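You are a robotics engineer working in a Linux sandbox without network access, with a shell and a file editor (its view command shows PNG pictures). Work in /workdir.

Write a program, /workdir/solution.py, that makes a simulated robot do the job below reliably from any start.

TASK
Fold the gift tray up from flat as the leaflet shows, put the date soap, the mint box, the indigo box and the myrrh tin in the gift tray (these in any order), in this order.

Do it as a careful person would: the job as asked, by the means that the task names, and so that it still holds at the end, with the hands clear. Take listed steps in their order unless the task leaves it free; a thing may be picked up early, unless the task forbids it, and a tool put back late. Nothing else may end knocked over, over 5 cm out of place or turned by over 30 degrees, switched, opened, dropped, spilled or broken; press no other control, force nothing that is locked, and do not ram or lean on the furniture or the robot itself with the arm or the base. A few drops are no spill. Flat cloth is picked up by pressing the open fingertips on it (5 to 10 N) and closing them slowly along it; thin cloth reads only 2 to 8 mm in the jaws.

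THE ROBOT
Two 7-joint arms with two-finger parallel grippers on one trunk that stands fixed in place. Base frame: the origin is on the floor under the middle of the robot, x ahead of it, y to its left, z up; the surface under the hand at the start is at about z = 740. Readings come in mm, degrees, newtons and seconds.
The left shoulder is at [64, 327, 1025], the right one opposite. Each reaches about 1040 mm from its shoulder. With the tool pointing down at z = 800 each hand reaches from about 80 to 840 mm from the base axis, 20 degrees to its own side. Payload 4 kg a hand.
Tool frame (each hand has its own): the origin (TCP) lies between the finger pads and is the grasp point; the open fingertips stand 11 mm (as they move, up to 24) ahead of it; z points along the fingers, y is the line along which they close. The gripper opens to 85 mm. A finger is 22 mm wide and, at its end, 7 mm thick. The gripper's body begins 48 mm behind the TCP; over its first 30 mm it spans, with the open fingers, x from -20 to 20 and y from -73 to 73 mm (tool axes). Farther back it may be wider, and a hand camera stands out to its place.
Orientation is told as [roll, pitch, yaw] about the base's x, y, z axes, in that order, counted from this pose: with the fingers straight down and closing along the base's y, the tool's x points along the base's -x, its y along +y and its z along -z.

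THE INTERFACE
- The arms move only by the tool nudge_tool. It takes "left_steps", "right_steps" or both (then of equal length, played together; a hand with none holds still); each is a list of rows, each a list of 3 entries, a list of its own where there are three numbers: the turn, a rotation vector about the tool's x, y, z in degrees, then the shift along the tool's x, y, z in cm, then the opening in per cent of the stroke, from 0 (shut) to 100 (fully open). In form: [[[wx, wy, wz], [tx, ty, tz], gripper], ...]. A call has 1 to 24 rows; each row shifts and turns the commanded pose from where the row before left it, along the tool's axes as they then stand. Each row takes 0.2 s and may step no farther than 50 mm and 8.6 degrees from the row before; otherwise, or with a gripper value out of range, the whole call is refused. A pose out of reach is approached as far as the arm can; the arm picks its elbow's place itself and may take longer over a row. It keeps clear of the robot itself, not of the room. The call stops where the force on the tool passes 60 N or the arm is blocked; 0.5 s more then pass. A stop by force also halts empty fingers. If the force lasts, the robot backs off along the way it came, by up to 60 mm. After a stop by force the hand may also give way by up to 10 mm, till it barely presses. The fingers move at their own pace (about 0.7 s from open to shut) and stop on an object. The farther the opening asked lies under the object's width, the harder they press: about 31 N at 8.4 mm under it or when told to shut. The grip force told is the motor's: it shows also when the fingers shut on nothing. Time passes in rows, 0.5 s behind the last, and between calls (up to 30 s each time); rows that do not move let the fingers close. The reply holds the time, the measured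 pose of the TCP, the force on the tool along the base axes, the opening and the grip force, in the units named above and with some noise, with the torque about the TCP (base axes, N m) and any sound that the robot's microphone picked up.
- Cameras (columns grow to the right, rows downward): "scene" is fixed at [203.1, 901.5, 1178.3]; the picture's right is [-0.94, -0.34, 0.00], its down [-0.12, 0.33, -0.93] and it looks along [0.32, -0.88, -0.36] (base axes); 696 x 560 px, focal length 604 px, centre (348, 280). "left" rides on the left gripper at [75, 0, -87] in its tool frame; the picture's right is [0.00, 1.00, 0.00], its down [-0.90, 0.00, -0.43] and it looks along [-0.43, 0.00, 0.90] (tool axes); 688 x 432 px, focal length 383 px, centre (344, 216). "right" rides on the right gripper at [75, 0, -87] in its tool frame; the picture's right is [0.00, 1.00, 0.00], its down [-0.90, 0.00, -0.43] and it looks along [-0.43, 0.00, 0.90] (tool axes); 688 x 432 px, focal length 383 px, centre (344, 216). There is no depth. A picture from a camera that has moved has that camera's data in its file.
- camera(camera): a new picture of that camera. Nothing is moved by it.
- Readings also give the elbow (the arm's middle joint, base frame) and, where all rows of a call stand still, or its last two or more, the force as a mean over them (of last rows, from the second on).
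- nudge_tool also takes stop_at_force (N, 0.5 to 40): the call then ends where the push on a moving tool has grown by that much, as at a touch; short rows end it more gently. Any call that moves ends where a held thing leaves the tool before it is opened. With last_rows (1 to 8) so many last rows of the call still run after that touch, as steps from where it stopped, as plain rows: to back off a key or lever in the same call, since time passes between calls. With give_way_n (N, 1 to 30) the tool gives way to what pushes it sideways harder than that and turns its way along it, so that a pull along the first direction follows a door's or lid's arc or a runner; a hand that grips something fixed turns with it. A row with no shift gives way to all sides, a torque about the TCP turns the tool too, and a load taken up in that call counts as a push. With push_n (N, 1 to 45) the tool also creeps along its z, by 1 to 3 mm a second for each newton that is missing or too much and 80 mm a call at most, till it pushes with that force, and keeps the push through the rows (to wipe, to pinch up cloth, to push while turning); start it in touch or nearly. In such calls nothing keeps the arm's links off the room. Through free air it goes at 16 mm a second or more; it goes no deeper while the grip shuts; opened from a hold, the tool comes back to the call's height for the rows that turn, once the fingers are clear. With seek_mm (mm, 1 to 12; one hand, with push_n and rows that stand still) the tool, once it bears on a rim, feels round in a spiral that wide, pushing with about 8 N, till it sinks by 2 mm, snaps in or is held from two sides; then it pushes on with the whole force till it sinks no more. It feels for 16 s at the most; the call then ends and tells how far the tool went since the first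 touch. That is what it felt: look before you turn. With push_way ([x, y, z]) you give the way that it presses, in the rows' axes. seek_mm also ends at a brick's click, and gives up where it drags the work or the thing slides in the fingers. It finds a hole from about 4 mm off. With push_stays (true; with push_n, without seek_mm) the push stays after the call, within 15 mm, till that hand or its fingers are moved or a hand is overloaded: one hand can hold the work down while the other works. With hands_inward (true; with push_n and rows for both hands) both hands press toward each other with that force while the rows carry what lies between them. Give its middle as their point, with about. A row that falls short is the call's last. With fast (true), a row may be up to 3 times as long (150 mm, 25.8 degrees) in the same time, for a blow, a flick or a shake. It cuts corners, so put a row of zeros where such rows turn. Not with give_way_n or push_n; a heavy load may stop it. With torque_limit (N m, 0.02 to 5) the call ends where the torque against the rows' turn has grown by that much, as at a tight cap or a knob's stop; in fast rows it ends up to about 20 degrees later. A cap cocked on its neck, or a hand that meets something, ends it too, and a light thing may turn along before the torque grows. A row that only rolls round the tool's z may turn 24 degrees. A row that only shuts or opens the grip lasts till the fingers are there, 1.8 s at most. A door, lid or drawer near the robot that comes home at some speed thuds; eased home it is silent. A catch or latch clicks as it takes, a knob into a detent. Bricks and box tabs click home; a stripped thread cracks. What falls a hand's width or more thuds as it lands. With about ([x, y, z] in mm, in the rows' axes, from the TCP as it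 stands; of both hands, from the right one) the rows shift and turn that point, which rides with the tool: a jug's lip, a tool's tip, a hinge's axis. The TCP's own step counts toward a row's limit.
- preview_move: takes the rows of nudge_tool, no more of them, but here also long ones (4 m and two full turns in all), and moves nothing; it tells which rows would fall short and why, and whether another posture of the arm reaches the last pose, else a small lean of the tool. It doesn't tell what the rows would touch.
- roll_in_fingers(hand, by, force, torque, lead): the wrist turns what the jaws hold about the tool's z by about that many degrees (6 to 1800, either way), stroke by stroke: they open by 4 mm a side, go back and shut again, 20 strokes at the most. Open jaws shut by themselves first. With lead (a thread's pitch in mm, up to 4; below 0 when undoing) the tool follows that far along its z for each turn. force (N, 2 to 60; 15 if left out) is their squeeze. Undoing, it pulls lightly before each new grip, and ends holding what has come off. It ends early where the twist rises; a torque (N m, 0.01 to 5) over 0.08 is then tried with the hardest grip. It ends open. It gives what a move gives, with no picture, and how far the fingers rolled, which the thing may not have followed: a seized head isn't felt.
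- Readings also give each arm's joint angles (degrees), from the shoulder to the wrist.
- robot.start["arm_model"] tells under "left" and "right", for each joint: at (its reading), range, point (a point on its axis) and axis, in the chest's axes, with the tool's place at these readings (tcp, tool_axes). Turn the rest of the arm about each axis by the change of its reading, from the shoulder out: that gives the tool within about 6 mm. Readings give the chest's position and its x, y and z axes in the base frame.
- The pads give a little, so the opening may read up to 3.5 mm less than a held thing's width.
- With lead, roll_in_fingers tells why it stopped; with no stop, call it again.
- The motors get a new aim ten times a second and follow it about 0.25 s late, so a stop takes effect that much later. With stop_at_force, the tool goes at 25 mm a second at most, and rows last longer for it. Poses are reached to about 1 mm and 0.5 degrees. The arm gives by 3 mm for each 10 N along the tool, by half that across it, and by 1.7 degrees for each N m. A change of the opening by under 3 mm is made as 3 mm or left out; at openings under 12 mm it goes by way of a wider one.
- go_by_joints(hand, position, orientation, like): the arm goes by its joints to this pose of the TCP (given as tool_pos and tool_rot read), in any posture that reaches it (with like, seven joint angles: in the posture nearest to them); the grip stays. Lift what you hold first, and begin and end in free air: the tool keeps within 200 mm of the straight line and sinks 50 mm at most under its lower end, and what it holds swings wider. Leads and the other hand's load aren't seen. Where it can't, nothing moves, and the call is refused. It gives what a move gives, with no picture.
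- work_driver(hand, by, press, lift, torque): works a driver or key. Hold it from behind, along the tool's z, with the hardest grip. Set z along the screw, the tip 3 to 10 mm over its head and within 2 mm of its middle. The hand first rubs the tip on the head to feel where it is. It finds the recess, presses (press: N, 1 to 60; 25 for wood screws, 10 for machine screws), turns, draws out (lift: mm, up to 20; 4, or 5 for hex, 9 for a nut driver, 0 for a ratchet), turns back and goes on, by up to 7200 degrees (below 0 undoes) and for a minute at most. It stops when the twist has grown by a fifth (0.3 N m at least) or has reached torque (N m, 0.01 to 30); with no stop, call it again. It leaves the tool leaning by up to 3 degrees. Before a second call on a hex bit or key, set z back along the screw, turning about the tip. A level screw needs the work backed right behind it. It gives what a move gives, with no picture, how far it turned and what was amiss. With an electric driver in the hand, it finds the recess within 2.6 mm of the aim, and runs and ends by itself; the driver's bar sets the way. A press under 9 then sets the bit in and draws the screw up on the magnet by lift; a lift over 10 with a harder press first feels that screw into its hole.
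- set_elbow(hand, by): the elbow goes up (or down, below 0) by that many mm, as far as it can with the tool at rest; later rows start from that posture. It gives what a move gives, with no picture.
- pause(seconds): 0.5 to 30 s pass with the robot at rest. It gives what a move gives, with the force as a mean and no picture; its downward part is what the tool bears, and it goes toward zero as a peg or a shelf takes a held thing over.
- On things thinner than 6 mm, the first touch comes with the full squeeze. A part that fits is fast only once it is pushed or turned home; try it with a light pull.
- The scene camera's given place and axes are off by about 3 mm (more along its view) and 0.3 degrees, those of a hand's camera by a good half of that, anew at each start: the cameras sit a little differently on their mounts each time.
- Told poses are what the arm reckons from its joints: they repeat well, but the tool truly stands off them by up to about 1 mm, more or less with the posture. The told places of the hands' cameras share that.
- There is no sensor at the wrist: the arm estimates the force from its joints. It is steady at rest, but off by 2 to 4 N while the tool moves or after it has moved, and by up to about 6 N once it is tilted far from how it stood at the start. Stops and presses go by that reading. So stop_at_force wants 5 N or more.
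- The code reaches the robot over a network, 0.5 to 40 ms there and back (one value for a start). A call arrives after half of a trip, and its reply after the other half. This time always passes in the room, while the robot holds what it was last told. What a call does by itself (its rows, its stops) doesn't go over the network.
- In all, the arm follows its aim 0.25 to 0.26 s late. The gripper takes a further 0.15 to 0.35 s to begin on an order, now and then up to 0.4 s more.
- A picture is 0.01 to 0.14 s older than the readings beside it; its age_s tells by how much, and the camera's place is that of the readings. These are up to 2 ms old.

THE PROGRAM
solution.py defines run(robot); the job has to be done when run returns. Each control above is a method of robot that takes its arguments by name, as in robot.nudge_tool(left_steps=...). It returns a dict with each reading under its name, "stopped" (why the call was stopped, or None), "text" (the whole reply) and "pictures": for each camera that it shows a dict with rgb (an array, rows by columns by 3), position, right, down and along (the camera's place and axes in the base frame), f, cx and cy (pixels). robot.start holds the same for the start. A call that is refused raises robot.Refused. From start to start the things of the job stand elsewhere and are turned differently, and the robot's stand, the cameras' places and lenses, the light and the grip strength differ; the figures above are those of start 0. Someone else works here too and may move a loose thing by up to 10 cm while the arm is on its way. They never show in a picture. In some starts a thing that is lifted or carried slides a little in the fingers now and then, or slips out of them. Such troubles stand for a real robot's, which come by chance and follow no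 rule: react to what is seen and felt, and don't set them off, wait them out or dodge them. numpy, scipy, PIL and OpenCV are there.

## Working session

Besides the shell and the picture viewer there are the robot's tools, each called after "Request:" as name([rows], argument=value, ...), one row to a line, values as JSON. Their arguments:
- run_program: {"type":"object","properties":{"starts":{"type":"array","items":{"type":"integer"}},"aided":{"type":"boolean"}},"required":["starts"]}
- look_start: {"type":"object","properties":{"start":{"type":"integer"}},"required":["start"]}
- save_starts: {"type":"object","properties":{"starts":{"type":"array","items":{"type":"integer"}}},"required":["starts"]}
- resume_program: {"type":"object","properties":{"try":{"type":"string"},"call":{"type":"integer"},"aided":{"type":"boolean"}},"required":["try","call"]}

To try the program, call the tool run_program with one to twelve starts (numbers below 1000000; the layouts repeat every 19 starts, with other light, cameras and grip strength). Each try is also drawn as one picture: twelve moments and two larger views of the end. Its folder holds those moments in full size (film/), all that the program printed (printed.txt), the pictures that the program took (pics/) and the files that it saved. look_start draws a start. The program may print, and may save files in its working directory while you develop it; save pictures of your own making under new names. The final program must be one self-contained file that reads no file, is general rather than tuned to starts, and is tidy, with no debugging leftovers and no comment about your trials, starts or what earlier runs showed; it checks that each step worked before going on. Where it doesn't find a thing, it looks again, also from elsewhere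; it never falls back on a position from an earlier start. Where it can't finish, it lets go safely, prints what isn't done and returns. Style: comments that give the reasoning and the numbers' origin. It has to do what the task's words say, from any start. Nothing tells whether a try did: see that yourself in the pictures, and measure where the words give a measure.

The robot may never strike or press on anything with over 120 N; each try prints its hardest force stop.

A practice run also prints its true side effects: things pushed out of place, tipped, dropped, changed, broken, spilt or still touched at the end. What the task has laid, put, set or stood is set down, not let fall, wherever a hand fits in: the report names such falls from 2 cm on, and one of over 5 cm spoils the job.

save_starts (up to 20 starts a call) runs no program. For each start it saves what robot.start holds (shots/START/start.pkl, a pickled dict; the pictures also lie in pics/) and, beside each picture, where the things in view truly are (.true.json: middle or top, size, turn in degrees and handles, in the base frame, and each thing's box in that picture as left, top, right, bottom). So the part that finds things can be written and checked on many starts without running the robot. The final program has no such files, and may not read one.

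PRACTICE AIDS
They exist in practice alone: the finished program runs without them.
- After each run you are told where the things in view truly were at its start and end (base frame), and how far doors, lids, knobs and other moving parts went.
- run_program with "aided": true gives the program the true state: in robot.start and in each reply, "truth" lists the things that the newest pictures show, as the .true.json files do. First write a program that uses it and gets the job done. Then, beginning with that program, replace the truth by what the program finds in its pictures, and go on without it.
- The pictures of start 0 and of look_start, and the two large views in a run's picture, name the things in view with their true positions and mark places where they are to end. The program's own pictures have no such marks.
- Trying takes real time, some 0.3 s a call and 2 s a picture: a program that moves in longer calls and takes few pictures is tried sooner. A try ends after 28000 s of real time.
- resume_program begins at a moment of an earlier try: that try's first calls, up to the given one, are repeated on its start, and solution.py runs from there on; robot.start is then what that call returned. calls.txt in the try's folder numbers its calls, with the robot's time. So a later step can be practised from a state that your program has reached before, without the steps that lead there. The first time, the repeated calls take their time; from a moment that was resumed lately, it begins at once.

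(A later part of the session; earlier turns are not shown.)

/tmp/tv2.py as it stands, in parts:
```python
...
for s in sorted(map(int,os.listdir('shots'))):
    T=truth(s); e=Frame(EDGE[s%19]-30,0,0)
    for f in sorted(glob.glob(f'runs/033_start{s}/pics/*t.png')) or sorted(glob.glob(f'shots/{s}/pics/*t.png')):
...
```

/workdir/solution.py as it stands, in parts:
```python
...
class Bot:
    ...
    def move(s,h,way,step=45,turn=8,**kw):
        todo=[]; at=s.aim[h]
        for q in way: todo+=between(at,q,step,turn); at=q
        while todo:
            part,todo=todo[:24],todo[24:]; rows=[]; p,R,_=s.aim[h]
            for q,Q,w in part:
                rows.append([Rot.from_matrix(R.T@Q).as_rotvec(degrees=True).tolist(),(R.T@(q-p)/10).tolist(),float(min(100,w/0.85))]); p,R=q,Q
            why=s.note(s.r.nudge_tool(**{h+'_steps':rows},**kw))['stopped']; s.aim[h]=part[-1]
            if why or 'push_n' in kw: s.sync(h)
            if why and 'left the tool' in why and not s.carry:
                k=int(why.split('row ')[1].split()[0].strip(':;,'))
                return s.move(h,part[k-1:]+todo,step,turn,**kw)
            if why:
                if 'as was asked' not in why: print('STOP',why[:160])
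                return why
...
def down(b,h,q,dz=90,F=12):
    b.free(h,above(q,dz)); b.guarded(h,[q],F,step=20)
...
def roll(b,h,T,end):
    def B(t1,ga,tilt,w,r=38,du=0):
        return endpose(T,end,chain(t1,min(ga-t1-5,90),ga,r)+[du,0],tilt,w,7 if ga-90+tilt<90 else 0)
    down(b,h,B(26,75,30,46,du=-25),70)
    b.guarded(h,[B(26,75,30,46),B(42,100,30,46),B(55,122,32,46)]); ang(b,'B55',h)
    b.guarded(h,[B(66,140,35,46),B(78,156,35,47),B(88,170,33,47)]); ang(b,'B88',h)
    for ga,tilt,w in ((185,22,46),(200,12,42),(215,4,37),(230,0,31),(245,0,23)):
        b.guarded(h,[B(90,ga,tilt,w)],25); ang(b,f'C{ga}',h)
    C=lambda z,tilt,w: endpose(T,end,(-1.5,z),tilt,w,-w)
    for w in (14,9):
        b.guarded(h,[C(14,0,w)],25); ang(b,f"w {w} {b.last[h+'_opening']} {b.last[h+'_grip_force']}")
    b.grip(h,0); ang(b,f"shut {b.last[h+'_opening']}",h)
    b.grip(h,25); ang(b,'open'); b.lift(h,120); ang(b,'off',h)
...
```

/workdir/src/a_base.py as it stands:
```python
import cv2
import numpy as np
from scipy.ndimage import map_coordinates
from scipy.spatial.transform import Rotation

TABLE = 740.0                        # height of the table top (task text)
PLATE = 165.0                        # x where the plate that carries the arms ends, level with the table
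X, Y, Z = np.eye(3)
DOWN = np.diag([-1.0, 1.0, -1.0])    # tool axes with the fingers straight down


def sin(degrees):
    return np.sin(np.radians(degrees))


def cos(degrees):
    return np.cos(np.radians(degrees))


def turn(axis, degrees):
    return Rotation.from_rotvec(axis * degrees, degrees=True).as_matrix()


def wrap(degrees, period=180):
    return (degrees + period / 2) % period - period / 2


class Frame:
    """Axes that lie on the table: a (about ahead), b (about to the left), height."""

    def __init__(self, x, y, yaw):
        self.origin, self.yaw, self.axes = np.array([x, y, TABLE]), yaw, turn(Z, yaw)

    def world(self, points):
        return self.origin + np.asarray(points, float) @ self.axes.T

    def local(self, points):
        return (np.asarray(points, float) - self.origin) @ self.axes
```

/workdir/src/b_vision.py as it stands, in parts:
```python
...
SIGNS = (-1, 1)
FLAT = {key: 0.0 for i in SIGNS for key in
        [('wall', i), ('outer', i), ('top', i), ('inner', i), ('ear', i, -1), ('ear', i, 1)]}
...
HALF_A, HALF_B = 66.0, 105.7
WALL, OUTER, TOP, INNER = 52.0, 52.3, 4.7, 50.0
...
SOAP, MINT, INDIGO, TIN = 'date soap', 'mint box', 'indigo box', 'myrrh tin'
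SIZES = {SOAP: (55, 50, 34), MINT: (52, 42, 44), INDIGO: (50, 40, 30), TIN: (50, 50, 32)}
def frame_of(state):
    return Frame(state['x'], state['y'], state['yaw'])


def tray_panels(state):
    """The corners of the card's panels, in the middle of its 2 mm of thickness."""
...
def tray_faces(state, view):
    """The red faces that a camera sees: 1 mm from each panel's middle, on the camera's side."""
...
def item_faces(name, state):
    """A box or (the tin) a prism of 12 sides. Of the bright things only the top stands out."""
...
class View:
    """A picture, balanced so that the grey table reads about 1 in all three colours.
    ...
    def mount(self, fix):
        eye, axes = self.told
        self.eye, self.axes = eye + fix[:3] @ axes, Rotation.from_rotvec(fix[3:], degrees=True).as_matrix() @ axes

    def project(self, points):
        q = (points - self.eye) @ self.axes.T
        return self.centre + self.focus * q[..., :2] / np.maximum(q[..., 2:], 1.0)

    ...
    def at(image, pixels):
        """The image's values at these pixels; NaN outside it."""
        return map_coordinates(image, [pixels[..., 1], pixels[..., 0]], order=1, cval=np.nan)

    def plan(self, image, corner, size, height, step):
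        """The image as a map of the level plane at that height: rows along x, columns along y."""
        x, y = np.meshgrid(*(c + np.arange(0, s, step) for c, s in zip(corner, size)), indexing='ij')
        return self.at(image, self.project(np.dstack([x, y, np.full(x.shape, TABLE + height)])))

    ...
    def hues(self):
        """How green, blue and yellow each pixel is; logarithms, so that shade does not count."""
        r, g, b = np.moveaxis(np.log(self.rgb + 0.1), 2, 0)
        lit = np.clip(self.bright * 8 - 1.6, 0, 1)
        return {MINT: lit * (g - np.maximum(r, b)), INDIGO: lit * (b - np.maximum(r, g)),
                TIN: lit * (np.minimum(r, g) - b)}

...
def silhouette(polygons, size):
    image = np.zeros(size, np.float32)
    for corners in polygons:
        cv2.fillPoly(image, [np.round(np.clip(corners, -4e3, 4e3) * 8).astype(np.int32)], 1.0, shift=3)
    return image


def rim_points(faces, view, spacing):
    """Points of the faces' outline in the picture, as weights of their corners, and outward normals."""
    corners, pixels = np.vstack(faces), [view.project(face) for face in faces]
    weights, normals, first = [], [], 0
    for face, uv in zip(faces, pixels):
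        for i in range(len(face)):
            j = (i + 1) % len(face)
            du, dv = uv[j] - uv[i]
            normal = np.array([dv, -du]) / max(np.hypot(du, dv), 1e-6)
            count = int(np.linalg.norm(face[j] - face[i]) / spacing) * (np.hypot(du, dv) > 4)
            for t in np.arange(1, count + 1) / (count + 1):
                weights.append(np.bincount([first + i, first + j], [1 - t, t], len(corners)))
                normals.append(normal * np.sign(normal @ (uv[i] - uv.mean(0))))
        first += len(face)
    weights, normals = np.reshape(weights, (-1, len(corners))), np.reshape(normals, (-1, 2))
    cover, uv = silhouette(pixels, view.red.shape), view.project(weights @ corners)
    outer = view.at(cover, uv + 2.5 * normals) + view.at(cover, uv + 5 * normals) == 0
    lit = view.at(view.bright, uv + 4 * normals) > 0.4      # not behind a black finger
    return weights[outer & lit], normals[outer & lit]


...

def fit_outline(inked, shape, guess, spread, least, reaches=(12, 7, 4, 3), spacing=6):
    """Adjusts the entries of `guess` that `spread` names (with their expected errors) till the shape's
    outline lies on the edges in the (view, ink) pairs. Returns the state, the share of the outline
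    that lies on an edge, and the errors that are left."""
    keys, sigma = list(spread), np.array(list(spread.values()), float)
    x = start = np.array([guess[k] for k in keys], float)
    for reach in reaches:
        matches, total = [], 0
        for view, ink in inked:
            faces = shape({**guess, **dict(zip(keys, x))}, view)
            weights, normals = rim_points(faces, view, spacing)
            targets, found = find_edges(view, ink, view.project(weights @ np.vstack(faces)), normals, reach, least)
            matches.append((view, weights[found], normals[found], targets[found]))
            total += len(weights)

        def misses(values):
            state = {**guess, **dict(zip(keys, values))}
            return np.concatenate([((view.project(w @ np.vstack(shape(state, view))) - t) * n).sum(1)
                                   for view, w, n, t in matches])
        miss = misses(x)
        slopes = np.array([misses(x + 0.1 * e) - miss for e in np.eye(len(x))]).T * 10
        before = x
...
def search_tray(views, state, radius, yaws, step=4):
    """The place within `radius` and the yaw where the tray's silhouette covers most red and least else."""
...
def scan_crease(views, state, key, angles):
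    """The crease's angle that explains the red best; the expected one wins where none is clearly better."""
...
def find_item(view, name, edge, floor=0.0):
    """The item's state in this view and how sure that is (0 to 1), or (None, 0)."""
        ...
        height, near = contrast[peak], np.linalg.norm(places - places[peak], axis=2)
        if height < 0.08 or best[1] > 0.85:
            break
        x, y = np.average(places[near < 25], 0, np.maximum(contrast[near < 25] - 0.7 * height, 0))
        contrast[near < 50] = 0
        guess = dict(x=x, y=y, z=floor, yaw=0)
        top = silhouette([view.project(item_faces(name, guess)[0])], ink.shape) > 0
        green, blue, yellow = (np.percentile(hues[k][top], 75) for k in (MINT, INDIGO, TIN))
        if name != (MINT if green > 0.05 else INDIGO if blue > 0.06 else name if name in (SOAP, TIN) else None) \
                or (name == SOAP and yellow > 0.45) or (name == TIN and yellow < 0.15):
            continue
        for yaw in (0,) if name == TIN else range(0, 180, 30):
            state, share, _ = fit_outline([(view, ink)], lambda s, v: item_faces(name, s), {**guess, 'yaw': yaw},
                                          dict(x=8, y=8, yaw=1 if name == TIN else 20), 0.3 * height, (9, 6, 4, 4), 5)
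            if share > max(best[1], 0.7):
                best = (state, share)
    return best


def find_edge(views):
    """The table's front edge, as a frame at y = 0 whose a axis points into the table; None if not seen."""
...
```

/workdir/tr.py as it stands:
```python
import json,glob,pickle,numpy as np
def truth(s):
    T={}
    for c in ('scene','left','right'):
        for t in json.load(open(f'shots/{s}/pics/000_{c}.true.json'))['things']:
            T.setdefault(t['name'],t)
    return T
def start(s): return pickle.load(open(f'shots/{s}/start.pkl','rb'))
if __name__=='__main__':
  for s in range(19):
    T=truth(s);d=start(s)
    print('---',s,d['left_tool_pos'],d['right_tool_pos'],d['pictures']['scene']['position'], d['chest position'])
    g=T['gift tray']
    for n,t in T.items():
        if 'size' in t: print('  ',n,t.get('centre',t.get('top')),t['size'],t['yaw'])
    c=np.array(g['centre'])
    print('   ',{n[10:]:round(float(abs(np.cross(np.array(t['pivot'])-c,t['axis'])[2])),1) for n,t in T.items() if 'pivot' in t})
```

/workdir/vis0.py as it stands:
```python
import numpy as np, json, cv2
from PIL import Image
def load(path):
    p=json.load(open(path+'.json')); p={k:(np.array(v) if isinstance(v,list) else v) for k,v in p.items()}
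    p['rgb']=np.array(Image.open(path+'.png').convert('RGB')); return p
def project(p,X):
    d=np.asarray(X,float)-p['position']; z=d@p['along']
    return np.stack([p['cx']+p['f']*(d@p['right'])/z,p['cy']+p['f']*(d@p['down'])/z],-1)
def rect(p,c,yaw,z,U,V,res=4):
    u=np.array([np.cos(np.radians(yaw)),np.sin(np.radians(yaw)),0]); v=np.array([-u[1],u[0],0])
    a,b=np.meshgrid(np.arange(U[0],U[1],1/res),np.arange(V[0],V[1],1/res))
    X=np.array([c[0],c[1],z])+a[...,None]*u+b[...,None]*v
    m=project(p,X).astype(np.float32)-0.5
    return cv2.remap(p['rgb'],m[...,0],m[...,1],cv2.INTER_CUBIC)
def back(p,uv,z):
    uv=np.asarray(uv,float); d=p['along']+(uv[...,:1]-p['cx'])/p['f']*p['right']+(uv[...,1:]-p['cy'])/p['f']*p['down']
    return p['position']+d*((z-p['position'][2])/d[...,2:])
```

```bash
cd /workdir && cat > /tmp/ti.py <<'E'
import sys,time; sys.path.insert(0,'/workdir')
exec(open('src/a_base.py').read()+open('src/b_vision.py').read())
from vis0 import load
from tr import truth
from PIL import Image
tiles=[]
for s,f,n in ((9,'shots/9/pics/000_right',SOAP),(12,'shots/12/pics/000_left',SOAP),(25,'shots/25/pics/000_left',SOAP),(29,'shots/29/pics/000_right',SOAP),(0,'shots/0/pics/000_left',MINT),(3,'shots/3/pics/000_left',MINT),(33,'shots/33/pics/000_left',MINT),(3,'runs/033_start3/pics/011_right',INDIGO),(14,'runs/033_start14/pics/014_right',MINT)):
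    p=load(f); v=View(p); st,q=find_item(v,n,Frame(200,0,0)); a=p['rgb'].copy()
    if st:
        for F in item_faces(n,st): cv2.polylines(a,[v.project(F).astype(np.int32)],True,(255,0,255),1)
    else:
        uv=v.project(np.array(truth(s)[n]['centre'])+[0,0,20]).astype(int); print(f,[np.percentile(h[uv[1]-12:uv[1]+12,uv[0]-12:uv[0]+12],[25,50,75]).round(2) for h in v.hues().values()],v.rgb[uv[1],uv[0]])
    tiles.append(cv2.resize(a,None,fx=0.72,fy=0.72,interpolation=cv2.INTER_AREA))
Image.fromarray(np.vstack([np.hstack(tiles[i:i+3]) for i in (0,3,6)])).save('/tmp/a.png')
E
python /tmp/ti.py
```

```text
shots/0/pics/000_left [array([-0.01,  0.  ,  0.  ]), array([-0.  ,  0.  ,  0.01]), array([-0.09, -0.09, -0.07])] [1.4380188 1.5843637 1.5894647]
shots/3/pics/000_left [array([0.02, 0.05, 0.06]), array([-0.06, -0.05, -0.02]), array([-0.12, -0.11, -0.1 ])] [1.1609001 1.4062557 1.3117377]
shots/33/pics/000_left [array([0.  , 0.04, 0.06]), array([-0.06, -0.04, -0.  ]), array([-0.13, -0.12, -0.11])] [1.1989347 1.3958967 1.3609362]
runs/033_start14/pics/014_right [array([0.05, 0.09, 0.11]), array([-0.11, -0.09, -0.05]), array([-0.17, -0.16, -0.14])] [1.1882907 1.4381127 1.3646876]
```

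View /tmp/a.png

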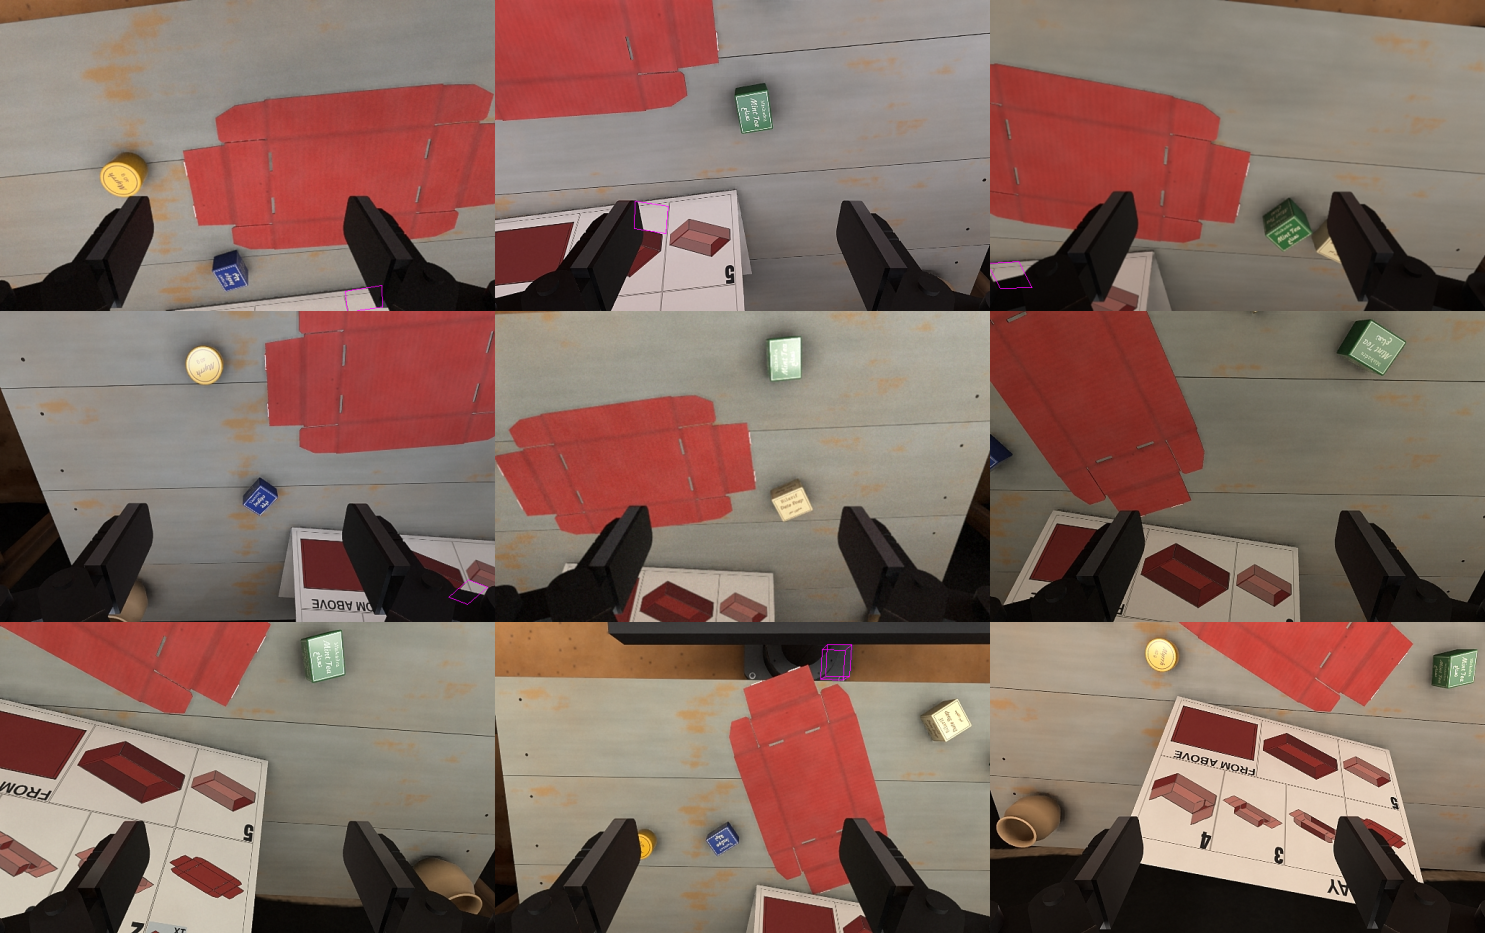

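```bash
cd /workdir && python - <<'E'
s=open('src/b_vision.py').read()
s=s.replace("MINT: lit * (g - np.maximum(r, b))","MINT: lit * (g - np.maximum(r, b - 0.1))")
s=s.replace("""    outer = view.at(cover, uv + 2.5 * normals) + view.at(cover, uv + 5 * normals) == 0
    lit = view.at(view.bright, uv + 4 * normals) > 0.4      # not behind a black finger
    return weights[outer & lit], normals[outer & lit]
""","""    outer = ~(view.at(cover, uv + 2.5 * normals) + view.at(cover, uv + 5 * normals) > 0)
    lit = view.at(view.bright, uv + 4 * normals) > 0.4      # in the picture, and not behind a black finger
    return weights[outer & lit], normals[outer & lit], outer.sum()
""")
s=s.replace('''as weights of their corners, and outward normals."""''','''as weights of their corners, their outward
    normals, and how many there would be if nothing hid them."""''')
s=s.replace("def fit_outline(inked, shape, guess, spread, least, reaches=(12, 7, 4, 3), spacing=6):","def fit_outline(inked, shape, guess, spread, least, reaches=(12, 7, 4, 3), spacing=6, whole=False):")
s=s.replace("weights, normals = rim_points(faces, view, spacing)","weights, normals, count = rim_points(faces, view, spacing)").replace("total += len(weights)","total += count if whole else len(weights)")
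s=s.replace("0.3 * height, (9, 6, 4, 4), 5)","0.3 * height,\n                                          (9, 6, 4, 4), spacing=5, whole=True)")
s=s.replace("MINT if green > 0.05","MINT if green > 0.06")
open('src/b_vision.py','w').write(s)
E
sed -i 's/-30,0,0)/-5,0,0)/' /tmp/tv2.py; python /tmp/tv2.py
```

```text
date soap 41 [ 1.1  0.1 -0. ] [1.7 1.7 0.3] [0.71, 0.93, 1.0]
mint box 45 [ 1.4  0.1 -0.2] [2.3 2.  1. ] [0.71, 0.85, 0.99]
indigo box 52 [ 0.3  0.9 -0.1] [1.7 1.6 1.1] [0.73, 0.88, 1.0]
myrrh tin 41 [-0.8  1.4  0. ] [1.4 2.  0. ] [0.71, 1.0, 1.0]
```

```bash
cd /workdir && cat > src/a_base.py <<'E'
from collections import namedtuple

import cv2
import numpy as np
from scipy.ndimage import map_coordinates
from scipy.spatial.transform import Rotation

TABLE = 740.0                        # height of the table top (task text)
PLATE = 165.0                        # x where the plate that carries the arms ends, level with the table
X, Y, Z = np.eye(3)
DOWN = np.diag([-1.0, 1.0, -1.0])    # tool axes with the fingers straight down


class Trouble(Exception):
    """A step did not go as it should."""


def sin(degrees):
    return np.sin(np.radians(degrees))


def cos(degrees):
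    return np.cos(np.radians(degrees))


def turn(axis, degrees):
    return Rotation.from_rotvec(axis * degrees, degrees=True).as_matrix()


def wrap(degrees, period=180):
    return (degrees + period / 2) % period - period / 2


class Frame:
    """Axes that lie on the table: a (about ahead), b (about to the left) and the height."""

    def __init__(self, x, y, yaw):
        self.origin, self.yaw, self.axes = np.array([x, y, TABLE]), yaw, turn(Z, yaw)

    def world(self, points):
        return self.origin + np.asarray(points, float) @ self.axes.T

    def local(self, points):
        return (np.asarray(points, float) - self.origin) @ self.axes
E
cat > src/c_hand.py <<'E'


# ---------------------------------------------------------------- moving

Pose = namedtuple('Pose', 'at axes opening')     # of the TCP; the opening in mm
OPEN = 85.0
CAMERA = np.array([75.0, 0, -87])                # in the tool frame (task text)
POSTURE = [-10, 30, -45, 83, 21, 76, 144]        # elbow up and outward; the arms' angles mirror each other


def tip_ahead(opening):
    """How far the fingertips stand ahead of the TCP: they swing on 57 mm links, from 24 mm to 11 mm."""
    return np.sqrt(57 ** 2 - (opening / 2 - 6) ** 2) - 32.8


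def fingertip(frame, tip, axes=DOWN, opening=0.0, offset=(0, 0)):
    """The pose that puts the point `offset` (tool x, y) of the fingertips' plane at `tip` of the frame."""
    axes = frame.axes @ axes
    return Pose(frame.world(tip) - axes @ [*offset, tip_ahead(opening)], axes, opening)


def camera_pose(eye, pitch, yaw=0):
    """The pose that puts the camera at `eye`. It looks 25 degrees ahead of the fingers, less the pitch."""
    axes = turn(Z, yaw) @ turn(Y, pitch) @ DOWN
    return Pose(eye - axes @ CAMERA, axes, OPEN)


def shifted(pose, shift):
    return pose._replace(at=pose.at + shift)


def arc(pose_at, start, stop, step=6):
    return [pose_at(t) for t in np.linspace(start, stop, int(abs(stop - start) / step) + 2)]


class Hand:
    def __init__(self, robot, name):
        self.robot, self.name, self.side = robot, name, 1 if name == 'left' else -1
        self.reading, self.fix, self.clicks, self.carrying = robot.start, np.zeros(6), 0, False
        self.shoulder = np.add(robot.start['chest position'], robot.start['arm_model'][name]['point'][1])
        self.aim = self.measured(OPEN)
        self.rest = camera_pose(np.array([330, self.side * 300, TABLE + 520]), 16)

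    def read(self, key):
        return self.reading[f'{self.name}_{key}']

    def measured(self, opening):
        axes = Rotation.from_euler('xyz', self.read('tool_rot'), degrees=True).as_matrix() @ DOWN
        return Pose(np.array(self.read('tool_pos'), float), axes, opening)

    def sync(self):
        self.aim = self.measured(self.aim.opening)

    def take(self, reply):
        self.reading = reply
        self.clicks += sum(line.count('click') for line in reply['text'].splitlines() if 'heard' in line)
        return reply['stopped']

    def reaches(self, *poses):
        """The wrist lies 310 mm behind the TCP and can be 243 to 735 mm from the shoulder; keep 20 in hand."""
        return all(263 < np.linalg.norm(p.at - 310 * p.axes[:, 2] - self.shoulder) < 715 for p in poses)

    def follow(self, way, step=45, twist=8, **options):
        """Moves through the poses in rows of at most `step` mm and `twist` degrees; returns why it stopped."""
        todo = []
        for a, b in zip([self.aim] + way, way):
            spin = Rotation.from_matrix(a.axes.T @ b.axes).as_rotvec(degrees=True)
            count = int(max(np.linalg.norm(b.at - a.at) / step, np.linalg.norm(spin) / twist, 1e-9) - 1e-9) + 1
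            todo += [Pose(a.at + (b.at - a.at) * t, a.axes @ turn(spin, t), b.opening)
                     for t in np.arange(1, count + 1) / count]
        while todo:
            part, todo = todo[:24], todo[24:]
            rows = [[Rotation.from_matrix(a.axes.T @ b.axes).as_rotvec(degrees=True).tolist(),
                     (a.axes.T @ (b.at - a.at) / 10).tolist(), float(b.opening / OPEN * 100)]
                    for a, b in zip([self.aim] + part, part)]
            why = self.take(self.robot.nudge_tool(**{f'{self.name}_steps': rows}, **options))
            self.aim = part[-1]
            if why or 'push_n' in options:
                self.sync()
            if why and 'left the tool' in why and not self.carrying:
                # Coming off the card reads like a lost load; go on from the nearest row.
                nearest = np.argmin([np.linalg.norm(p.at - self.aim.at) for p in part])
                return self.follow(part[min(nearest + 1, len(part) - 1):] + todo, step, twist, **options)
            if why:
                return why
        return None

    def travel(self, pose, step=45):
        """Through free air. After a push the arm's aim lies deeper than it reads, so it may take two goes."""
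        for _ in range(3):
            self.sync()
            why = self.follow([pose], step)
            if why:
                raise Trouble(f'the {self.name} hand was stopped: {why}')
            self.sync()
            if np.linalg.norm(self.aim.at - pose.at) < 4 and np.trace(self.aim.axes.T @ pose.axes) > 2.997:
                return
        raise Trouble(f'the {self.name} hand does not reach {pose.at.round()}')

    def feel(self, way, force=20, step=10):
        """A slow move near things that should meet little resistance."""
        if self.follow(way, step, 5, stop_at_force=force):
            raise Trouble(f'the {self.name} hand met something at {self.aim.at.round()}')

    def come_down(self, pose, height=90):
        self.travel(shifted(pose, height * Z))
        self.feel([pose], 12, step=20)

    def grip(self, opening):
        self.follow([self.aim._replace(opening=opening)])

    def rise(self, height=130, step=45):
        self.sync()
        self.travel(shifted(self.aim, max(TABLE + height - self.aim.at[2], 0) * Z), step)

    def wait(self, seconds):
        self.take(self.robot.pause(seconds=seconds))

    def retire(self):
        """Back to its own side, high above the table, and into the usual posture."""
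        self.sync()
        if np.linalg.norm(self.aim.at - self.rest.at) < 5:
            return
        if self.aim.at[2] < TABLE + 125:
            self.rise()
        self.follow([self.rest])
        try:
            self.take(self.robot.go_by_joints(
                hand=self.name, position=self.rest.at.tolist(), like=POSTURE,
                orientation=Rotation.from_matrix(self.rest.axes @ DOWN).as_euler('xyz', degrees=True).tolist()))
        except self.robot.Refused:
            pass        # the posture that it has will do
        self.sync()

    def press(self, frame, a, b, axes=DOWN, force=20, opening=OPEN):
        """Sets both fingertips on the card and leaves them pressing. Two points keep it from turning."""
        def tips(height):
            return fingertip(frame, (a, b, height), axes, opening)
        self.travel(tips(110))
        self.feel([tips(14)], 12, step=20)
        if not self.follow([tips(-5)], 5, stop_at_force=6):
            raise Trouble('the card is not under the fingers')
        self.follow([self.aim] * 4, push_n=force, push_stays=True, push_way=(-self.aim.axes[2]).tolist())

    def view(self, pose=None):
        if pose:
            self.travel(pose)
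        return View(self.robot.camera(camera=self.name)['pictures'][self.name], self.fix)
E
cat > src/d_fold.py <<'E'


# ---------------------------------------------------------------- poses for folding

def under_wall(tray, side, angle, lean, out=0.0, length=51, hinge=None):
    """Shut fingers at the free edge of a long wall that stands at `angle`, 55 mm right of its middle.

    The wall's edge rests on the leaning fingers' flank, 15 mm from their tip; once the wall is steeper
    than they are, their tip pushes its outer face. `hinge` and `length` name another crease and edge."""
    axes = turn(Y, side * np.interp(angle, [100, 140], [lean, 0])) @ DOWN
    along, outer = side * cos(angle) * X + sin(angle) * Z, side * sin(angle) * X - cos(angle) * Z
    tip = np.array([side * HALF_A if hinge is None else hinge, -55, 1]) + outer + side * out * X
    if angle < 90 - lean:
        tip += length * along + 15 * axes[:, 2]
    else:
        tip += min(42, length - 15 + (angle - 90 + lean) / 5) * along
    if side > 0 and angle < 90:      # the far wall has the table under it
        tip[2] = max(tip[2], 2 + 22 * sin(lean))
    return fingertip(tray, tip, axes, offset=(11 * side, 0))


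def behind_ear(tray, side, end, angle):
    """Shut fingers (22 by 15 mm) against the outer face of an ear at `angle`, 38 mm from its crease."""
    along, outer = -side * sin(angle) * X + end * cos(angle) * Y, side * cos(angle) * X + end * sin(angle) * Y
    tip = [side * HALF_A, end * 103, 24] + 38 * along + (1 + 11 * abs(outer[0]) + 7.5 * abs(outer[1])) * outer
    return fingertip(tray, tip, turn(X, -end * np.interp(angle, [60, 120], [0, 10])) @ DOWN)


def tipping(tray, end, angle, opening=0.0):
    """The grip on the far long wall, 45 mm from one end, with the tray tipped about that end's crease."""
    tip, crease = turn(X, -end * angle), np.array([0, end * HALF_B, 0])
    return fingertip(tray, crease + tip @ [HALF_A, -end * 45, 18], tip @ turn(Z, end * 90) @ DOWN, opening)


def on_flap(outer, top, slope, length, off=1.0):
    """A point of an end flap in side view: (inward from the floor's crease, height). The outer wall stands
    at `outer`, the top strip is folded by `top`, the inner wall slopes by `slope` from flat; the point
    lies `length` along the inner wall and `off` to its outer side."""
    def way(angle):
        return np.array([-cos(angle), sin(angle)])
    return [0, 1] + OUTER * way(outer) + TOP * way(outer + top) + length * way(slope) + off * way(slope - 90)


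def at_end(tray, end, point, tilt, opening, beyond):
    """Fingers that close along the tray, tilted outward, at a point in that side view. The point lies
    `beyond` mm inward of the inner pad's face: -opening is the outer pad's face."""
    return fingertip(tray, (0, end * (HALF_B - point[0]), point[1]), turn(X, -end * tilt) @ DOWN, opening,
                     (0, -end * (opening / 2 + beyond)))


# ---------------------------------------------------------------- the job

class Job:
    def __init__(self, robot):
        self.hands = {1: Hand(robot, 'left'), -1: Hand(robot, 'right')}
        self.tray, self.edge, self.bare, self.items, self.packed = None, None, None, {}, {}
        self.overbend = 150.0

    def note(self, *what):
        pass

    @property
    def frame(self):
        return frame_of(self.tray)

    # ------------------------------------------------------------ looking

    def rest(self):
        for hand in sorted(self.hands.values(), key=lambda h: -h.aim.at[2]):
            hand.retire()

    def vantages(self):
        """Pairs of views of the whole table, from one place after another."""
        self.rest()
        yield [hand.view() for hand in self.hands.values()]
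        for x, y, height, pitch in ((450, 280, 520, 0), (380, 460, 480, 16), (400, 150, 480, 5), (560, 380, 440, 0)):
            views = []
            for hand in self.hands.values():
                views.append(hand.view(camera_pose(np.array([x, hand.side * y, TABLE + height]), pitch)))
                hand.retire()
            yield views

    def track(self, views, doubt=()):
        """Updates the tray's state from these views; the creases in `doubt` may be at any angle."""
        def fit(state):
            for key in doubt:
                state = {**state, key: scan_crease(views, state, key, range(-30, 135, 5))}
            spread = {key: 1.5 if abs(state[key]) < 3 else 7 for key in FLAT}
            spread.update({key: 12 for key in FLAT if key[0] == 'ear' and state['wall', key[1]] > 45})
            return fit_outline([(v, v.red) for v in views], tray_faces, state, dict(spread, x=10, y=10, yaw=5), 0.2)
        state, share, error = fit(self.tray)
        if share < 0.8:
            moved = search_tray(views, self.tray, 128, self.tray['yaw'] + np.arange(-44, 45, 4))
            state, share, error = max((state, share, error), fit(moved), key=lambda result: result[1])
        self.note('track', state, share, error)
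        if share < 0.55 or max(error['x'], error['y']) > 3:
            raise Trouble('the tray is not to be seen')
        self.tray = state

    def look(self, hand, doubt=()):
        """A close look at the half of the tray on this hand's side, clear of the other hand."""
        view = hand.view(camera_pose(self.frame.world((-40, hand.side * 150, 260)), 16, self.tray['yaw'] * self.square))
        self.track([view], doubt)
        return view

    @property
    def square(self):
        return abs(self.tray['yaw']) < 25

    def survey(self):
        """Finds the tray and every item that is not packed yet, and at first the table's edge."""
        seen, found, located = [], {}, False
        wanted = [name for name in SIZES if name not in self.packed]
        for views in self.vantages():
            seen += views
            self.edge = self.edge or find_edge(seen)
            if not self.edge:
                continue
            for name in wanted:
                found[name] = max([found.get(name, (None, 0))] + [find_item(v, name, self.edge) for v in views],
                                  key=lambda result: result[1])
            if self.tray is None and len(seen) < 4:
                continue        # the first look around needs the far half of the table too
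            if self.tray is None:
                self.tray = search_tray(seen, dict(FLAT, x=500, y=0, yaw=0), 320, range(-90, 90, 4))
                self.bare = bare_table(seen)
            try:
                located = located or not self.track(seen)
            except Trouble:
                continue
            if all(found[name][0] for name in wanted):
                break
        self.items.update({name: state for name, (state, _) in found.items() if state})
        self.note('survey', found)
        missing = [name for name in wanted if not found.get(name, [None])[0]] + ['tray'] * (not located)
        if missing:
            raise Trouble(f'cannot find the {", ".join(missing)}')

    def calibrate(self):
        """The cameras sit up to some 3 mm off. Seen with the hand turned three ways, the flat blank can only
        agree with itself if that error is taken out; this also places the table's edge finely."""
        views = []
        for hand in self.hands.values():
            for yaw, b in ((0, 150), (80, 40), (160, 0)):
                facing = self.tray['yaw'] + hand.side * yaw
                eye = self.frame.world((0, hand.side * b, 260)) - 40 * turn(Z, facing)[:, 0]
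                views.append((hand.side, hand.view(camera_pose(eye, 16, facing))))
            hand.retire()
        sides = {id(view): side for side, view in views}

        def faces(state, view):
            view.mount(np.array([state[sides[id(view)], i] for i in range(6)], float))
            return tray_faces(state, view)
        spread = {(side, i): error for side in SIGNS for i, error in enumerate((2, 2, 3, 0.2, 0.2, 0.2))}
        state, share, _ = fit_outline([(v, v.red) for _, v in views], faces, {**self.tray, **dict.fromkeys(spread, 0)},
                                      dict(spread, x=10, y=10, yaw=5), 0.2, spacing=20)
        if share < 0.7:
            raise Trouble('the views of the blank do not agree')
        for side, hand in self.hands.items():
            hand.fix = np.array([state[side, i] for i in range(6)], float)
        self.tray = {key: state[key] for key in self.tray}
        self.edge = find_edge([v for _, v in views[::3]]) or self.edge
        self.note('calibrated', self.tray, share)

    # ------------------------------------------------------------ sliding the card

    def overhang(self):
        """How far the near wall should jut over the table's edge: 14 mm, less where the gap to the robot's
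        plate would not leave 32 mm for the finger."""
        return np.clip(self.edge.world((0, -55, 0))[0] - PLATE - 32, 8, 14)

    def edge_site(self):
        return Frame(*self.edge.world((HALF_A + WALL - self.overhang(), 0, 0))[:2], self.edge.yaw)

    def inner_site(self):
        """For the ends the hands lean outward; nearer than x = 390 the wrists would come too near the shoulders."""
        site = self.edge_site()
        return Frame(*site.world((max(390 - site.origin[0], 0), 0, 0))[:2], site.yaw)

    def slide_way(self, goal):
        """Frames from where the blank lies to the goal. A blank that must turn first comes toward the robot, as
        far as the edge allows, so that its corners do not swing into the leaflet behind it."""
        start, end, way = self.edge.local(self.frame.origin), self.edge.local(goal.origin), [self.frame]
        skew = wrap(self.tray['yaw'] - goal.yaw)
        outline = np.vstack(tray_panels(dict(self.tray, x=0, y=0, yaw=0)))
        for t in np.linspace(1, 0, int(abs(skew) / 6) + 2) if abs(skew) > 6 else [0]:
            extent = (outline @ turn(Z, skew * t)[0]).max() - outline[:, 0].max()
            a = min(end[0] + extent, max(start[0], end[0]))
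            way.append(Frame(*self.edge.world((a, end[1] + (start[1] - end[1]) * t, 0))[:2], goal.yaw + skew * t))
        return way

    def slide(self, goal, within):
        """Drags the card by its floor under two fingertips. It lags a little behind them: look, and go again."""
        for _ in range(6):
            a, b, _ = goal.local(self.frame.origin)
            if abs(a) < within and abs(b) < 20 and abs(wrap(self.tray['yaw'] - goal.yaw)) < within:
                return
            hand = self.hands[1 if self.tray['y'] > -10 else -1]
            self.hands[-hand.side].retire()
            # A hand turns far inward but not far outward.
            axes = turn(Z, -self.tray['yaw'] if hand.side * self.tray['yaw'] < -25 else 0) @ DOWN
            way = self.slide_way(goal)
            hand.press(way[0], 0, 0, axes, force=15)
            poses = [fingertip(frame, (0, 0, 0), axes, OPEN) for frame in way[1:]]
            hand.follow([shifted(p, (hand.aim.at[2] - p.at[2]) * Z) for p in poses], 12, 3, push_n=15)
            hand.rise()
            self.tray.update(x=goal.origin[0], y=goal.origin[1], yaw=goal.yaw)
            self.look(hand)
        raise Trouble('the card does not slide to its place')

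    def hold(self, end, a=0, **how):
        """One hand holds the floor down while the hand at `end` looks at the tray: pressing shifts it a little."""
        worker, holder = self.hands[end], self.hands[-end]
        before = self.frame
        holder.press(before, a, -end * 43, **how)
        self.look(worker)
        if np.linalg.norm(before.origin - self.frame.origin) > 15:
            raise Trouble('the tray has moved')
        return worker, holder

    def hold_at_edge(self, a, **how):
        """Holds the blank with its near wall jutting out; returns also how far off it the finger can come down."""
        self.slide(self.edge_site(), 2.5)
        self.hands[-1].retire()
        worker, holder = self.hold(-1, a, **how)
        rim = self.frame.world((-HALF_A - WALL, -55, 0))
        room = rim[0] - PLATE - 24         # what the leaning finger leaves of the gap
        self.note('rim', -self.edge.local(rim)[0], room)
        if self.edge.local(rim)[0] > -6.5 or room < 3:
            raise Trouble('the near wall does not jut out as it should')
        return worker, holder, 6 + min(room / 2, 6)

    # ------------------------------------------------------------ folding

    def start_far_wall(self):
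        """A fingertip cannot get under card that lies on the table. So the far wall is held flat while the rest
        of the blank is lifted by its jutting edge; the crease keeps a third of that, and the wall stands up."""
        while self.tray['wall', 1] < 12:
            worker, holder, out = self.hold_at_edge(88, axes=turn(Y, 20) @ DOWN, force=15)

            def finger(angle, out=0.0):
                return under_wall(self.frame, -1, angle, 20, out, length=2 * HALF_A + 51, hinge=HALF_A)
            worker.come_down(finger(0, out))
            worker.follow([finger(0)], 6)
            worker.follow(arc(finger, 0, 60, 4) + arc(finger, 60, 18, 5) + [finger(18, 30)])
            worker.rise()
            holder.rise()
            self.tray['wall', 1] = 20.0
            self.look(worker, [('wall', 1)])
            if self.tray['wall', 1] < 12:
                raise Trouble('the far wall stays flat')

    def fold_wall(self, side):
        """Card springs back, so the wall is bent far beyond upright and kept there; it must stay within a few
        degrees of upright, or the end flaps will not pass the ears."""
        if self.tray['wall', side] > 87:
            return
        if side < 0 and self.tray['wall', side] < 25:
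            worker, holder, out = self.hold_at_edge(28)
        else:
            (worker, holder), out = self.hold(-1, -28 * side), 12

        def finger(angle, out=0.0):
            return under_wall(self.frame, side, angle, 20 if side < 0 else 12, out)
        for _ in range(4):
            start = max(self.tray['wall', side] - 7, 0)
            worker.come_down(finger(start, out), 100)
            worker.follow([finger(start)], 6)
            worker.follow(arc(finger, start, self.overbend))
            worker.wait(8)
            worker.follow(arc(finger, self.overbend, 60, 8))
            worker.rise()
            self.tray.update({('wall', side): 88.0, ('ear', side, -1): -12.0, ('ear', side, 1): -12.0})
            self.look(worker, [('wall', side)])
            rest, out = self.tray['wall', side], 12
            if rest > 87:
                holder.rise()
                return
            if rest < 45:
                break
            self.overbend = min(self.overbend + 91 - rest, 164)
        raise Trouble(f'a long wall stays at {rest:.0f} degrees')

    def fold_ears(self, end):
        """Swings both ears of one end inward, again well beyond their place."""
        sides = [side for side in SIGNS if self.tray['ear', side, end] < 60]
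        if not sides:
            return
        worker, holder = self.hold(end)
        for side in sides:
            def finger(angle):
                return behind_ear(self.frame, side, end, angle)
            worker.come_down(finger(-58))
            worker.follow(arc(finger, -58, 150, 10))
            worker.wait(5)
            worker.follow(arc(finger, 150, 55, 10))
            worker.rise()
            self.tray['ear', side, end] = 85.0
        self.look(worker, [('ear', side, end) for side in sides])
        holder.rise()
        if min(self.tray['ear', side, end] for side in sides) < 60:
            raise Trouble('an ear still stands out')

    def start_flap(self, end):
        """Tips the tray onto one end, so that the table bends the flap there; it stays up by some 20 degrees."""
        hand = self.hands[end]
        self.look(hand)
        hand.come_down(tipping(self.frame, end, 0, 38), 75)
        hand.grip(0)
        if not 0.8 < hand.read('opening') < 5:
            raise Trouble('the wall is not between the fingers')
        hand.follow(arc(lambda t: tipping(self.frame, end, t), 0, 52, 5))
        hand.wait(2)
        hand.follow(arc(lambda t: tipping(self.frame, end, t), 52, 0, 5))
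        hand.grip(38)
        hand.rise()
        self.tray['outer', end] = 20.0
        self.look(hand, [('outer', end)])
        if self.tray['outer', end] < 12:
            raise Trouble('the end flap stays flat')

    def break_flap(self, hand, end):
        """Stands the flap up between the fingers, pinches it just below its top strip and bends it there:
        pushed further out, it would only give at the floor, where the lever is longest."""
        def fork(angle, tilt, opening, depth, out=0):
            point = on_flap(angle, 0, angle, 48.3) + depth * np.array([sin(tilt), -cos(tilt)]) - [out, 0]
            return at_end(self.frame, end, point, tilt, opening, -opening)

        def pinched(outer, top, opening=0):
            return at_end(self.frame, end, on_flap(outer, top, outer + top, -5.7, 0), 90 - outer - top, opening, -opening / 2)
        start = min(self.tray['outer', end], 30)
        hand.come_down(fork(start, 30, 34, 20, out=42), 70)
        hand.feel([fork(*p) for p in ((start, 30, 34, 20), (35, 25, 34, 22), (50, 20, 34, 24), (65, 12, 30, 26),
                                      (78, 6, 24, 28), (88, 2, 18, 28), (89, 0, 18, 40), (89, 0, 18, 54))]
                  + [pinched(89, 0, 10)])
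        hand.grip(0)
        self.note('pinched', hand.read('opening'))
        if not 0.8 < hand.read('opening') < 5:
            raise Trouble('the end flap is not between the fingers')
        hand.feel([pinched(*p) for p in ((75, 15), (60, 30), (45, 45), (30, 62), (18, 80), (12, 88))], 25)
        hand.wait(6)
        hand.feel([pinched(20, 70), pinched(26, 55)])
        hand.grip(26)
        hand.sync()
        hand.travel(shifted(hand.aim, -70 * hand.aim.axes[:, 2]))
        hand.rise(160)
        self.tray.update({('outer', end): 25.0, ('top', end): 47.0})
        self.look(hand, [('top', end)])
        if self.tray['top', end] + self.tray['inner', end] < 30:
            raise Trouble('the end flap does not bend at its top')

    def roll_flap(self, hand, end):
        """The inner finger's back leads the inner wall over and down, while the outer finger brings the outer
        wall up; the last of it is the same finger's pad, as the fingers straddle the double wall."""
        def fork(outer, slope, tilt, opening, out=0):
            point = on_flap(outer, min(slope - outer - 5, 90), slope, 38) - [out, 0]
            return at_end(self.frame, end, point, tilt, opening, 7 if slope + tilt < 180 else 0)
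        hand.come_down(fork(26, 75, 30, 46, out=25), 70)
        hand.feel([fork(*p) for p in ((26, 75, 30, 46), (42, 100, 30, 46), (55, 122, 32, 46), (66, 140, 35, 46),
                                      (78, 156, 35, 47), (88, 170, 33, 47))])
        hand.feel([fork(90, *p) for p in ((185, 22, 46), (200, 12, 42), (215, 4, 37), (230, 0, 31), (245, 0, 23))], 25)
        self.note('rolled')

    def lock_flap(self, hand, end):
        """Squeezes the double wall till its tabs stand over the slots, then presses its top till they click."""
        def astride(opening, height=16):
            return at_end(self.frame, end, (-1.5, height), 0, opening, -opening)
        hand.clicks = 0
        for _ in range(3):
            # The tabs drag on the floor, and a pad that bears on the wall presses them down: ease off if it jams.
            for _ in range(3):
                for opening in (18, 14, 11, 8):
                    hand.follow([astride(opening)])
                    jammed = hand.read('opening') > opening + 3.5
                    self.note('squeeze', opening, hand.read('opening'))
                    if jammed:
                        break
                else:
                    hand.grip(0)
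                    self.note('shut', hand.read('opening'))
                hand.follow([astride(25)] * 3)
                if not jammed:
                    break
            hand.rise(100)
            hand.travel(at_end(self.frame, end, (2.5, 62), 0, 0, 0))
            hand.follow([at_end(self.frame, end, (2.5, 46), 0, 0, 0)], 3, stop_at_force=10)
            hand.wait(1)
            self.note('pressed', hand.clicks)
            hand.rise(100)
            if hand.clicks >= 2:
                return
            hand.come_down(astride(40), 60)
        raise Trouble('the tabs do not click')

    def close_end(self, end):
        if self.tray['inner', end] > 75:
            return
        if self.tray['outer', end] < 12:
            self.start_flap(end)
        worker, holder = self.hold(end, opening=60)
        if self.tray['top', end] + self.tray['inner', end] < 30:
            self.break_flap(worker, end)
        self.roll_flap(worker, end)
        self.lock_flap(worker, end)
        holder.rise()
        self.tray.update({(part, end): 90.0 for part in ('outer', 'top', 'inner')})
        self.tray.update({('ear', side, end): 90.0 for side in SIGNS})
        self.look(worker, [('outer', end)])
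        if self.tray['outer', end] < 80:
            raise Trouble('the end has sprung open')
E
cat > src/e_pack.py <<'E'

    # ------------------------------------------------------------ carrying

    def footprint(self, name, state=None):
        return item_faces(name, state or self.items[name])[0]

    def gap(self, points, but):
        """How far these points are from the other items, at the least."""
        gaps = [-cv2.pointPolygonTest(self.footprint(name)[:, :2].astype(np.float32), (float(x), float(y)), True)
                for name in self.items if name != but for x, y, _ in points]
        return min(gaps, default=np.inf)

    def grasps(self, name):
        """Ways to take the item from above, the best first: (hand, yaw of the hand, lean, width in the jaws)."""
        item, (length, width, _), ways = self.items[name], SIZES[name], []
        hand = self.hands[1 if item['y'] > 0 else -1]
        turns = range(-90, 91, 30) if name == TIN else [wrap(item['yaw'], 90) + t for t in (-90, 0, 90)]
        for yaw in (t for t in turns if -50 < hand.side * t < 100):
            size = width if abs(wrap(yaw - item['yaw'])) < 45 else length
            frame = Frame(item['x'], item['y'], yaw)
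            room = self.gap(frame.world([(a, b * (size / 2 + 22), 0) for a in (-11, 11) for b in SIGNS]), name)
            for lean in (0, -10, 10, -20, 20, -30, 30):
                pose = grasp_pose(name, frame, lean, size)
                if hand.reaches(pose, shifted(pose, 80 * Z), shifted(pose, -130 * pose.axes[:, 2])):
                    ways.append((abs(yaw) / 60 + abs(lean) / 12 + max(8 - room, 0), hand, yaw, lean, size))
        if not ways:
            raise Trouble(f'the {name} is out of reach')
        return min(ways, key=lambda way: way[0])[1:]

    def pick(self, name):
        """Takes the item, after a last look from just above it. Returns the hand, and the hand's pose for any
        frame in which the item is to stand."""
        for _ in range(4):
            hand, yaw, lean, size = self.grasps(name)
            self.hands[-hand.side].retire()
            before = self.items[name]
            pose = grasp_pose(name, Frame(before['x'], before['y'], yaw), lean, size)
            seen, _ = find_item(hand.view(shifted(pose, -130 * pose.axes[:, 2])._replace(opening=OPEN)), name, self.edge)
            self.note('close look', name, seen, yaw, lean)
            if not seen:
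                self.survey()
                continue
            self.items[name] = seen
            skew = 0 if name == TIN else wrap(seen['yaw'] - yaw, 90)
            if np.hypot(seen['x'] - before['x'], seen['y'] - before['y']) < 15 and abs(skew) < 15:
                break
        else:
            raise Trouble(f'the {name} is not to be seen from near')
        if name != TIN:
            size = SIZES[name][abs(wrap(yaw + skew - seen['yaw'])) < 45]
        pose = grasp_pose(name, Frame(seen['x'], seen['y'], yaw + skew), lean, size)._replace(opening=size + 28)
        hand.travel(shifted(pose, -55 * pose.axes[:, 2]))
        hand.feel([pose], 10)
        hand.grip(size - 6)
        self.note('gripped', name, size, hand.read('opening'), hand.read('grip_force'))
        if abs(hand.read('opening') - size) > 4.5 or hand.read('grip_force') < 8:
            hand.grip(size + 28)
            raise Trouble(f'the {name} is not between the fingers')
        hand.carrying = True
        return hand, yaw + skew, lambda frame: grasp_pose(name, frame, lean, size)._replace(opening=size - 6)

    def carry(self, hand, pose, height):
        """Up, across at that height (by way of the table's front half, clear of the leaflet), over the place."""
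        hand.sync()
        start, end = shifted(hand.aim, height * Z), shifted(pose, height * Z)
        way = [start, end]
        behind = self.edge.local(start.at)[0] - 270
        if behind > 0:
            way.insert(1, shifted(start, -behind * self.edge.axes[:, 0]))
        for stop in way:
            hand.travel(stop, step=25)

    def set_down(self, hand, pose):
        """Lowers the item till it bears, lets go and withdraws. It may have slid down in the fingers."""
        touched = hand.follow([shifted(pose, -6 * Z)], 10, stop_at_force=6)
        early = hand.aim.at[2] - pose.at[2]
        self.note('set down', touched, early, hand.read('opening'))
        if touched and 'left the tool' in touched:
            raise Trouble('it slipped out of the fingers')
        if early > 24:
            raise Trouble('it came down on something')
        hand.carrying = False
        hand.grip(pose.opening + 20)
        hand.rise()

    def zone(self):
        """The distance from all that folding sweeps over, as a map like the one of the bare table."""
        parts = []
        if self.tray['wall', 1] < 45:
            way = self.slide_way(self.edge_site())
            for a, b in zip(way, way[1:]):
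                for t in np.linspace(0, 1, 12):
                    x, y, _ = a.origin + t * (b.origin - a.origin)
                    parts += tray_panels(dict(FLAT, x=x, y=y, yaw=a.yaw + t * wrap(b.yaw - a.yaw)))
        for site in (self.edge_site(), self.inner_site()):
            # Half sizes: the flaps; the fingers that roll them; those at the ears; those at the long walls.
            for a, b in ((70, 215), (45, 295), (122, 168), (155, 75)):
                parts.append(site.world([(-a, -b, 0), (a, -b, 0), (a, b, 0), (-a, b, 0)]))
        swept = silhouette([(p[:, :2] - MAP_CORNER)[:, ::-1] / MAP_STEP for p in parts], self.bare.shape)
        return cv2.distanceTransform(np.uint8(swept == 0), cv2.DIST_L2, 5) * MAP_STEP

    def make_room(self):
        """Sets aside the items that stand in the way of the folding."""
        for name in self.items:
            zone = self.zone()
            outline = np.vstack([self.footprint(name), self.footprint(name).mean(0)])
            if map_coordinates(zone, ((outline[:, :2] - MAP_CORNER) / MAP_STEP).T, order=1, mode='nearest').min() > 12:
                continue
            hand, yaw, pose_in = self.pick(name)
            here = frame_of(self.items[name]).origin
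            cells = np.argwhere((zone > 65) & (self.bare > 55))[::3] * MAP_STEP + MAP_CORNER
            spots = sorted((np.append(c, TABLE) for c in cells), key=lambda spot: np.linalg.norm(spot - here))
            for spot in spots:
                pose = pose_in(Frame(*spot[:2], yaw))
                if 55 < self.edge.local(spot)[0] < 300 and self.gap([spot], name) > 85 and hand.reaches(pose) \
                        and 290 < np.linalg.norm((spot - hand.shoulder)[:2]) < 640:
                    break
            else:
                self.set_down(hand, hand.aim)
                raise Trouble(f'there is no free place for the {name}')
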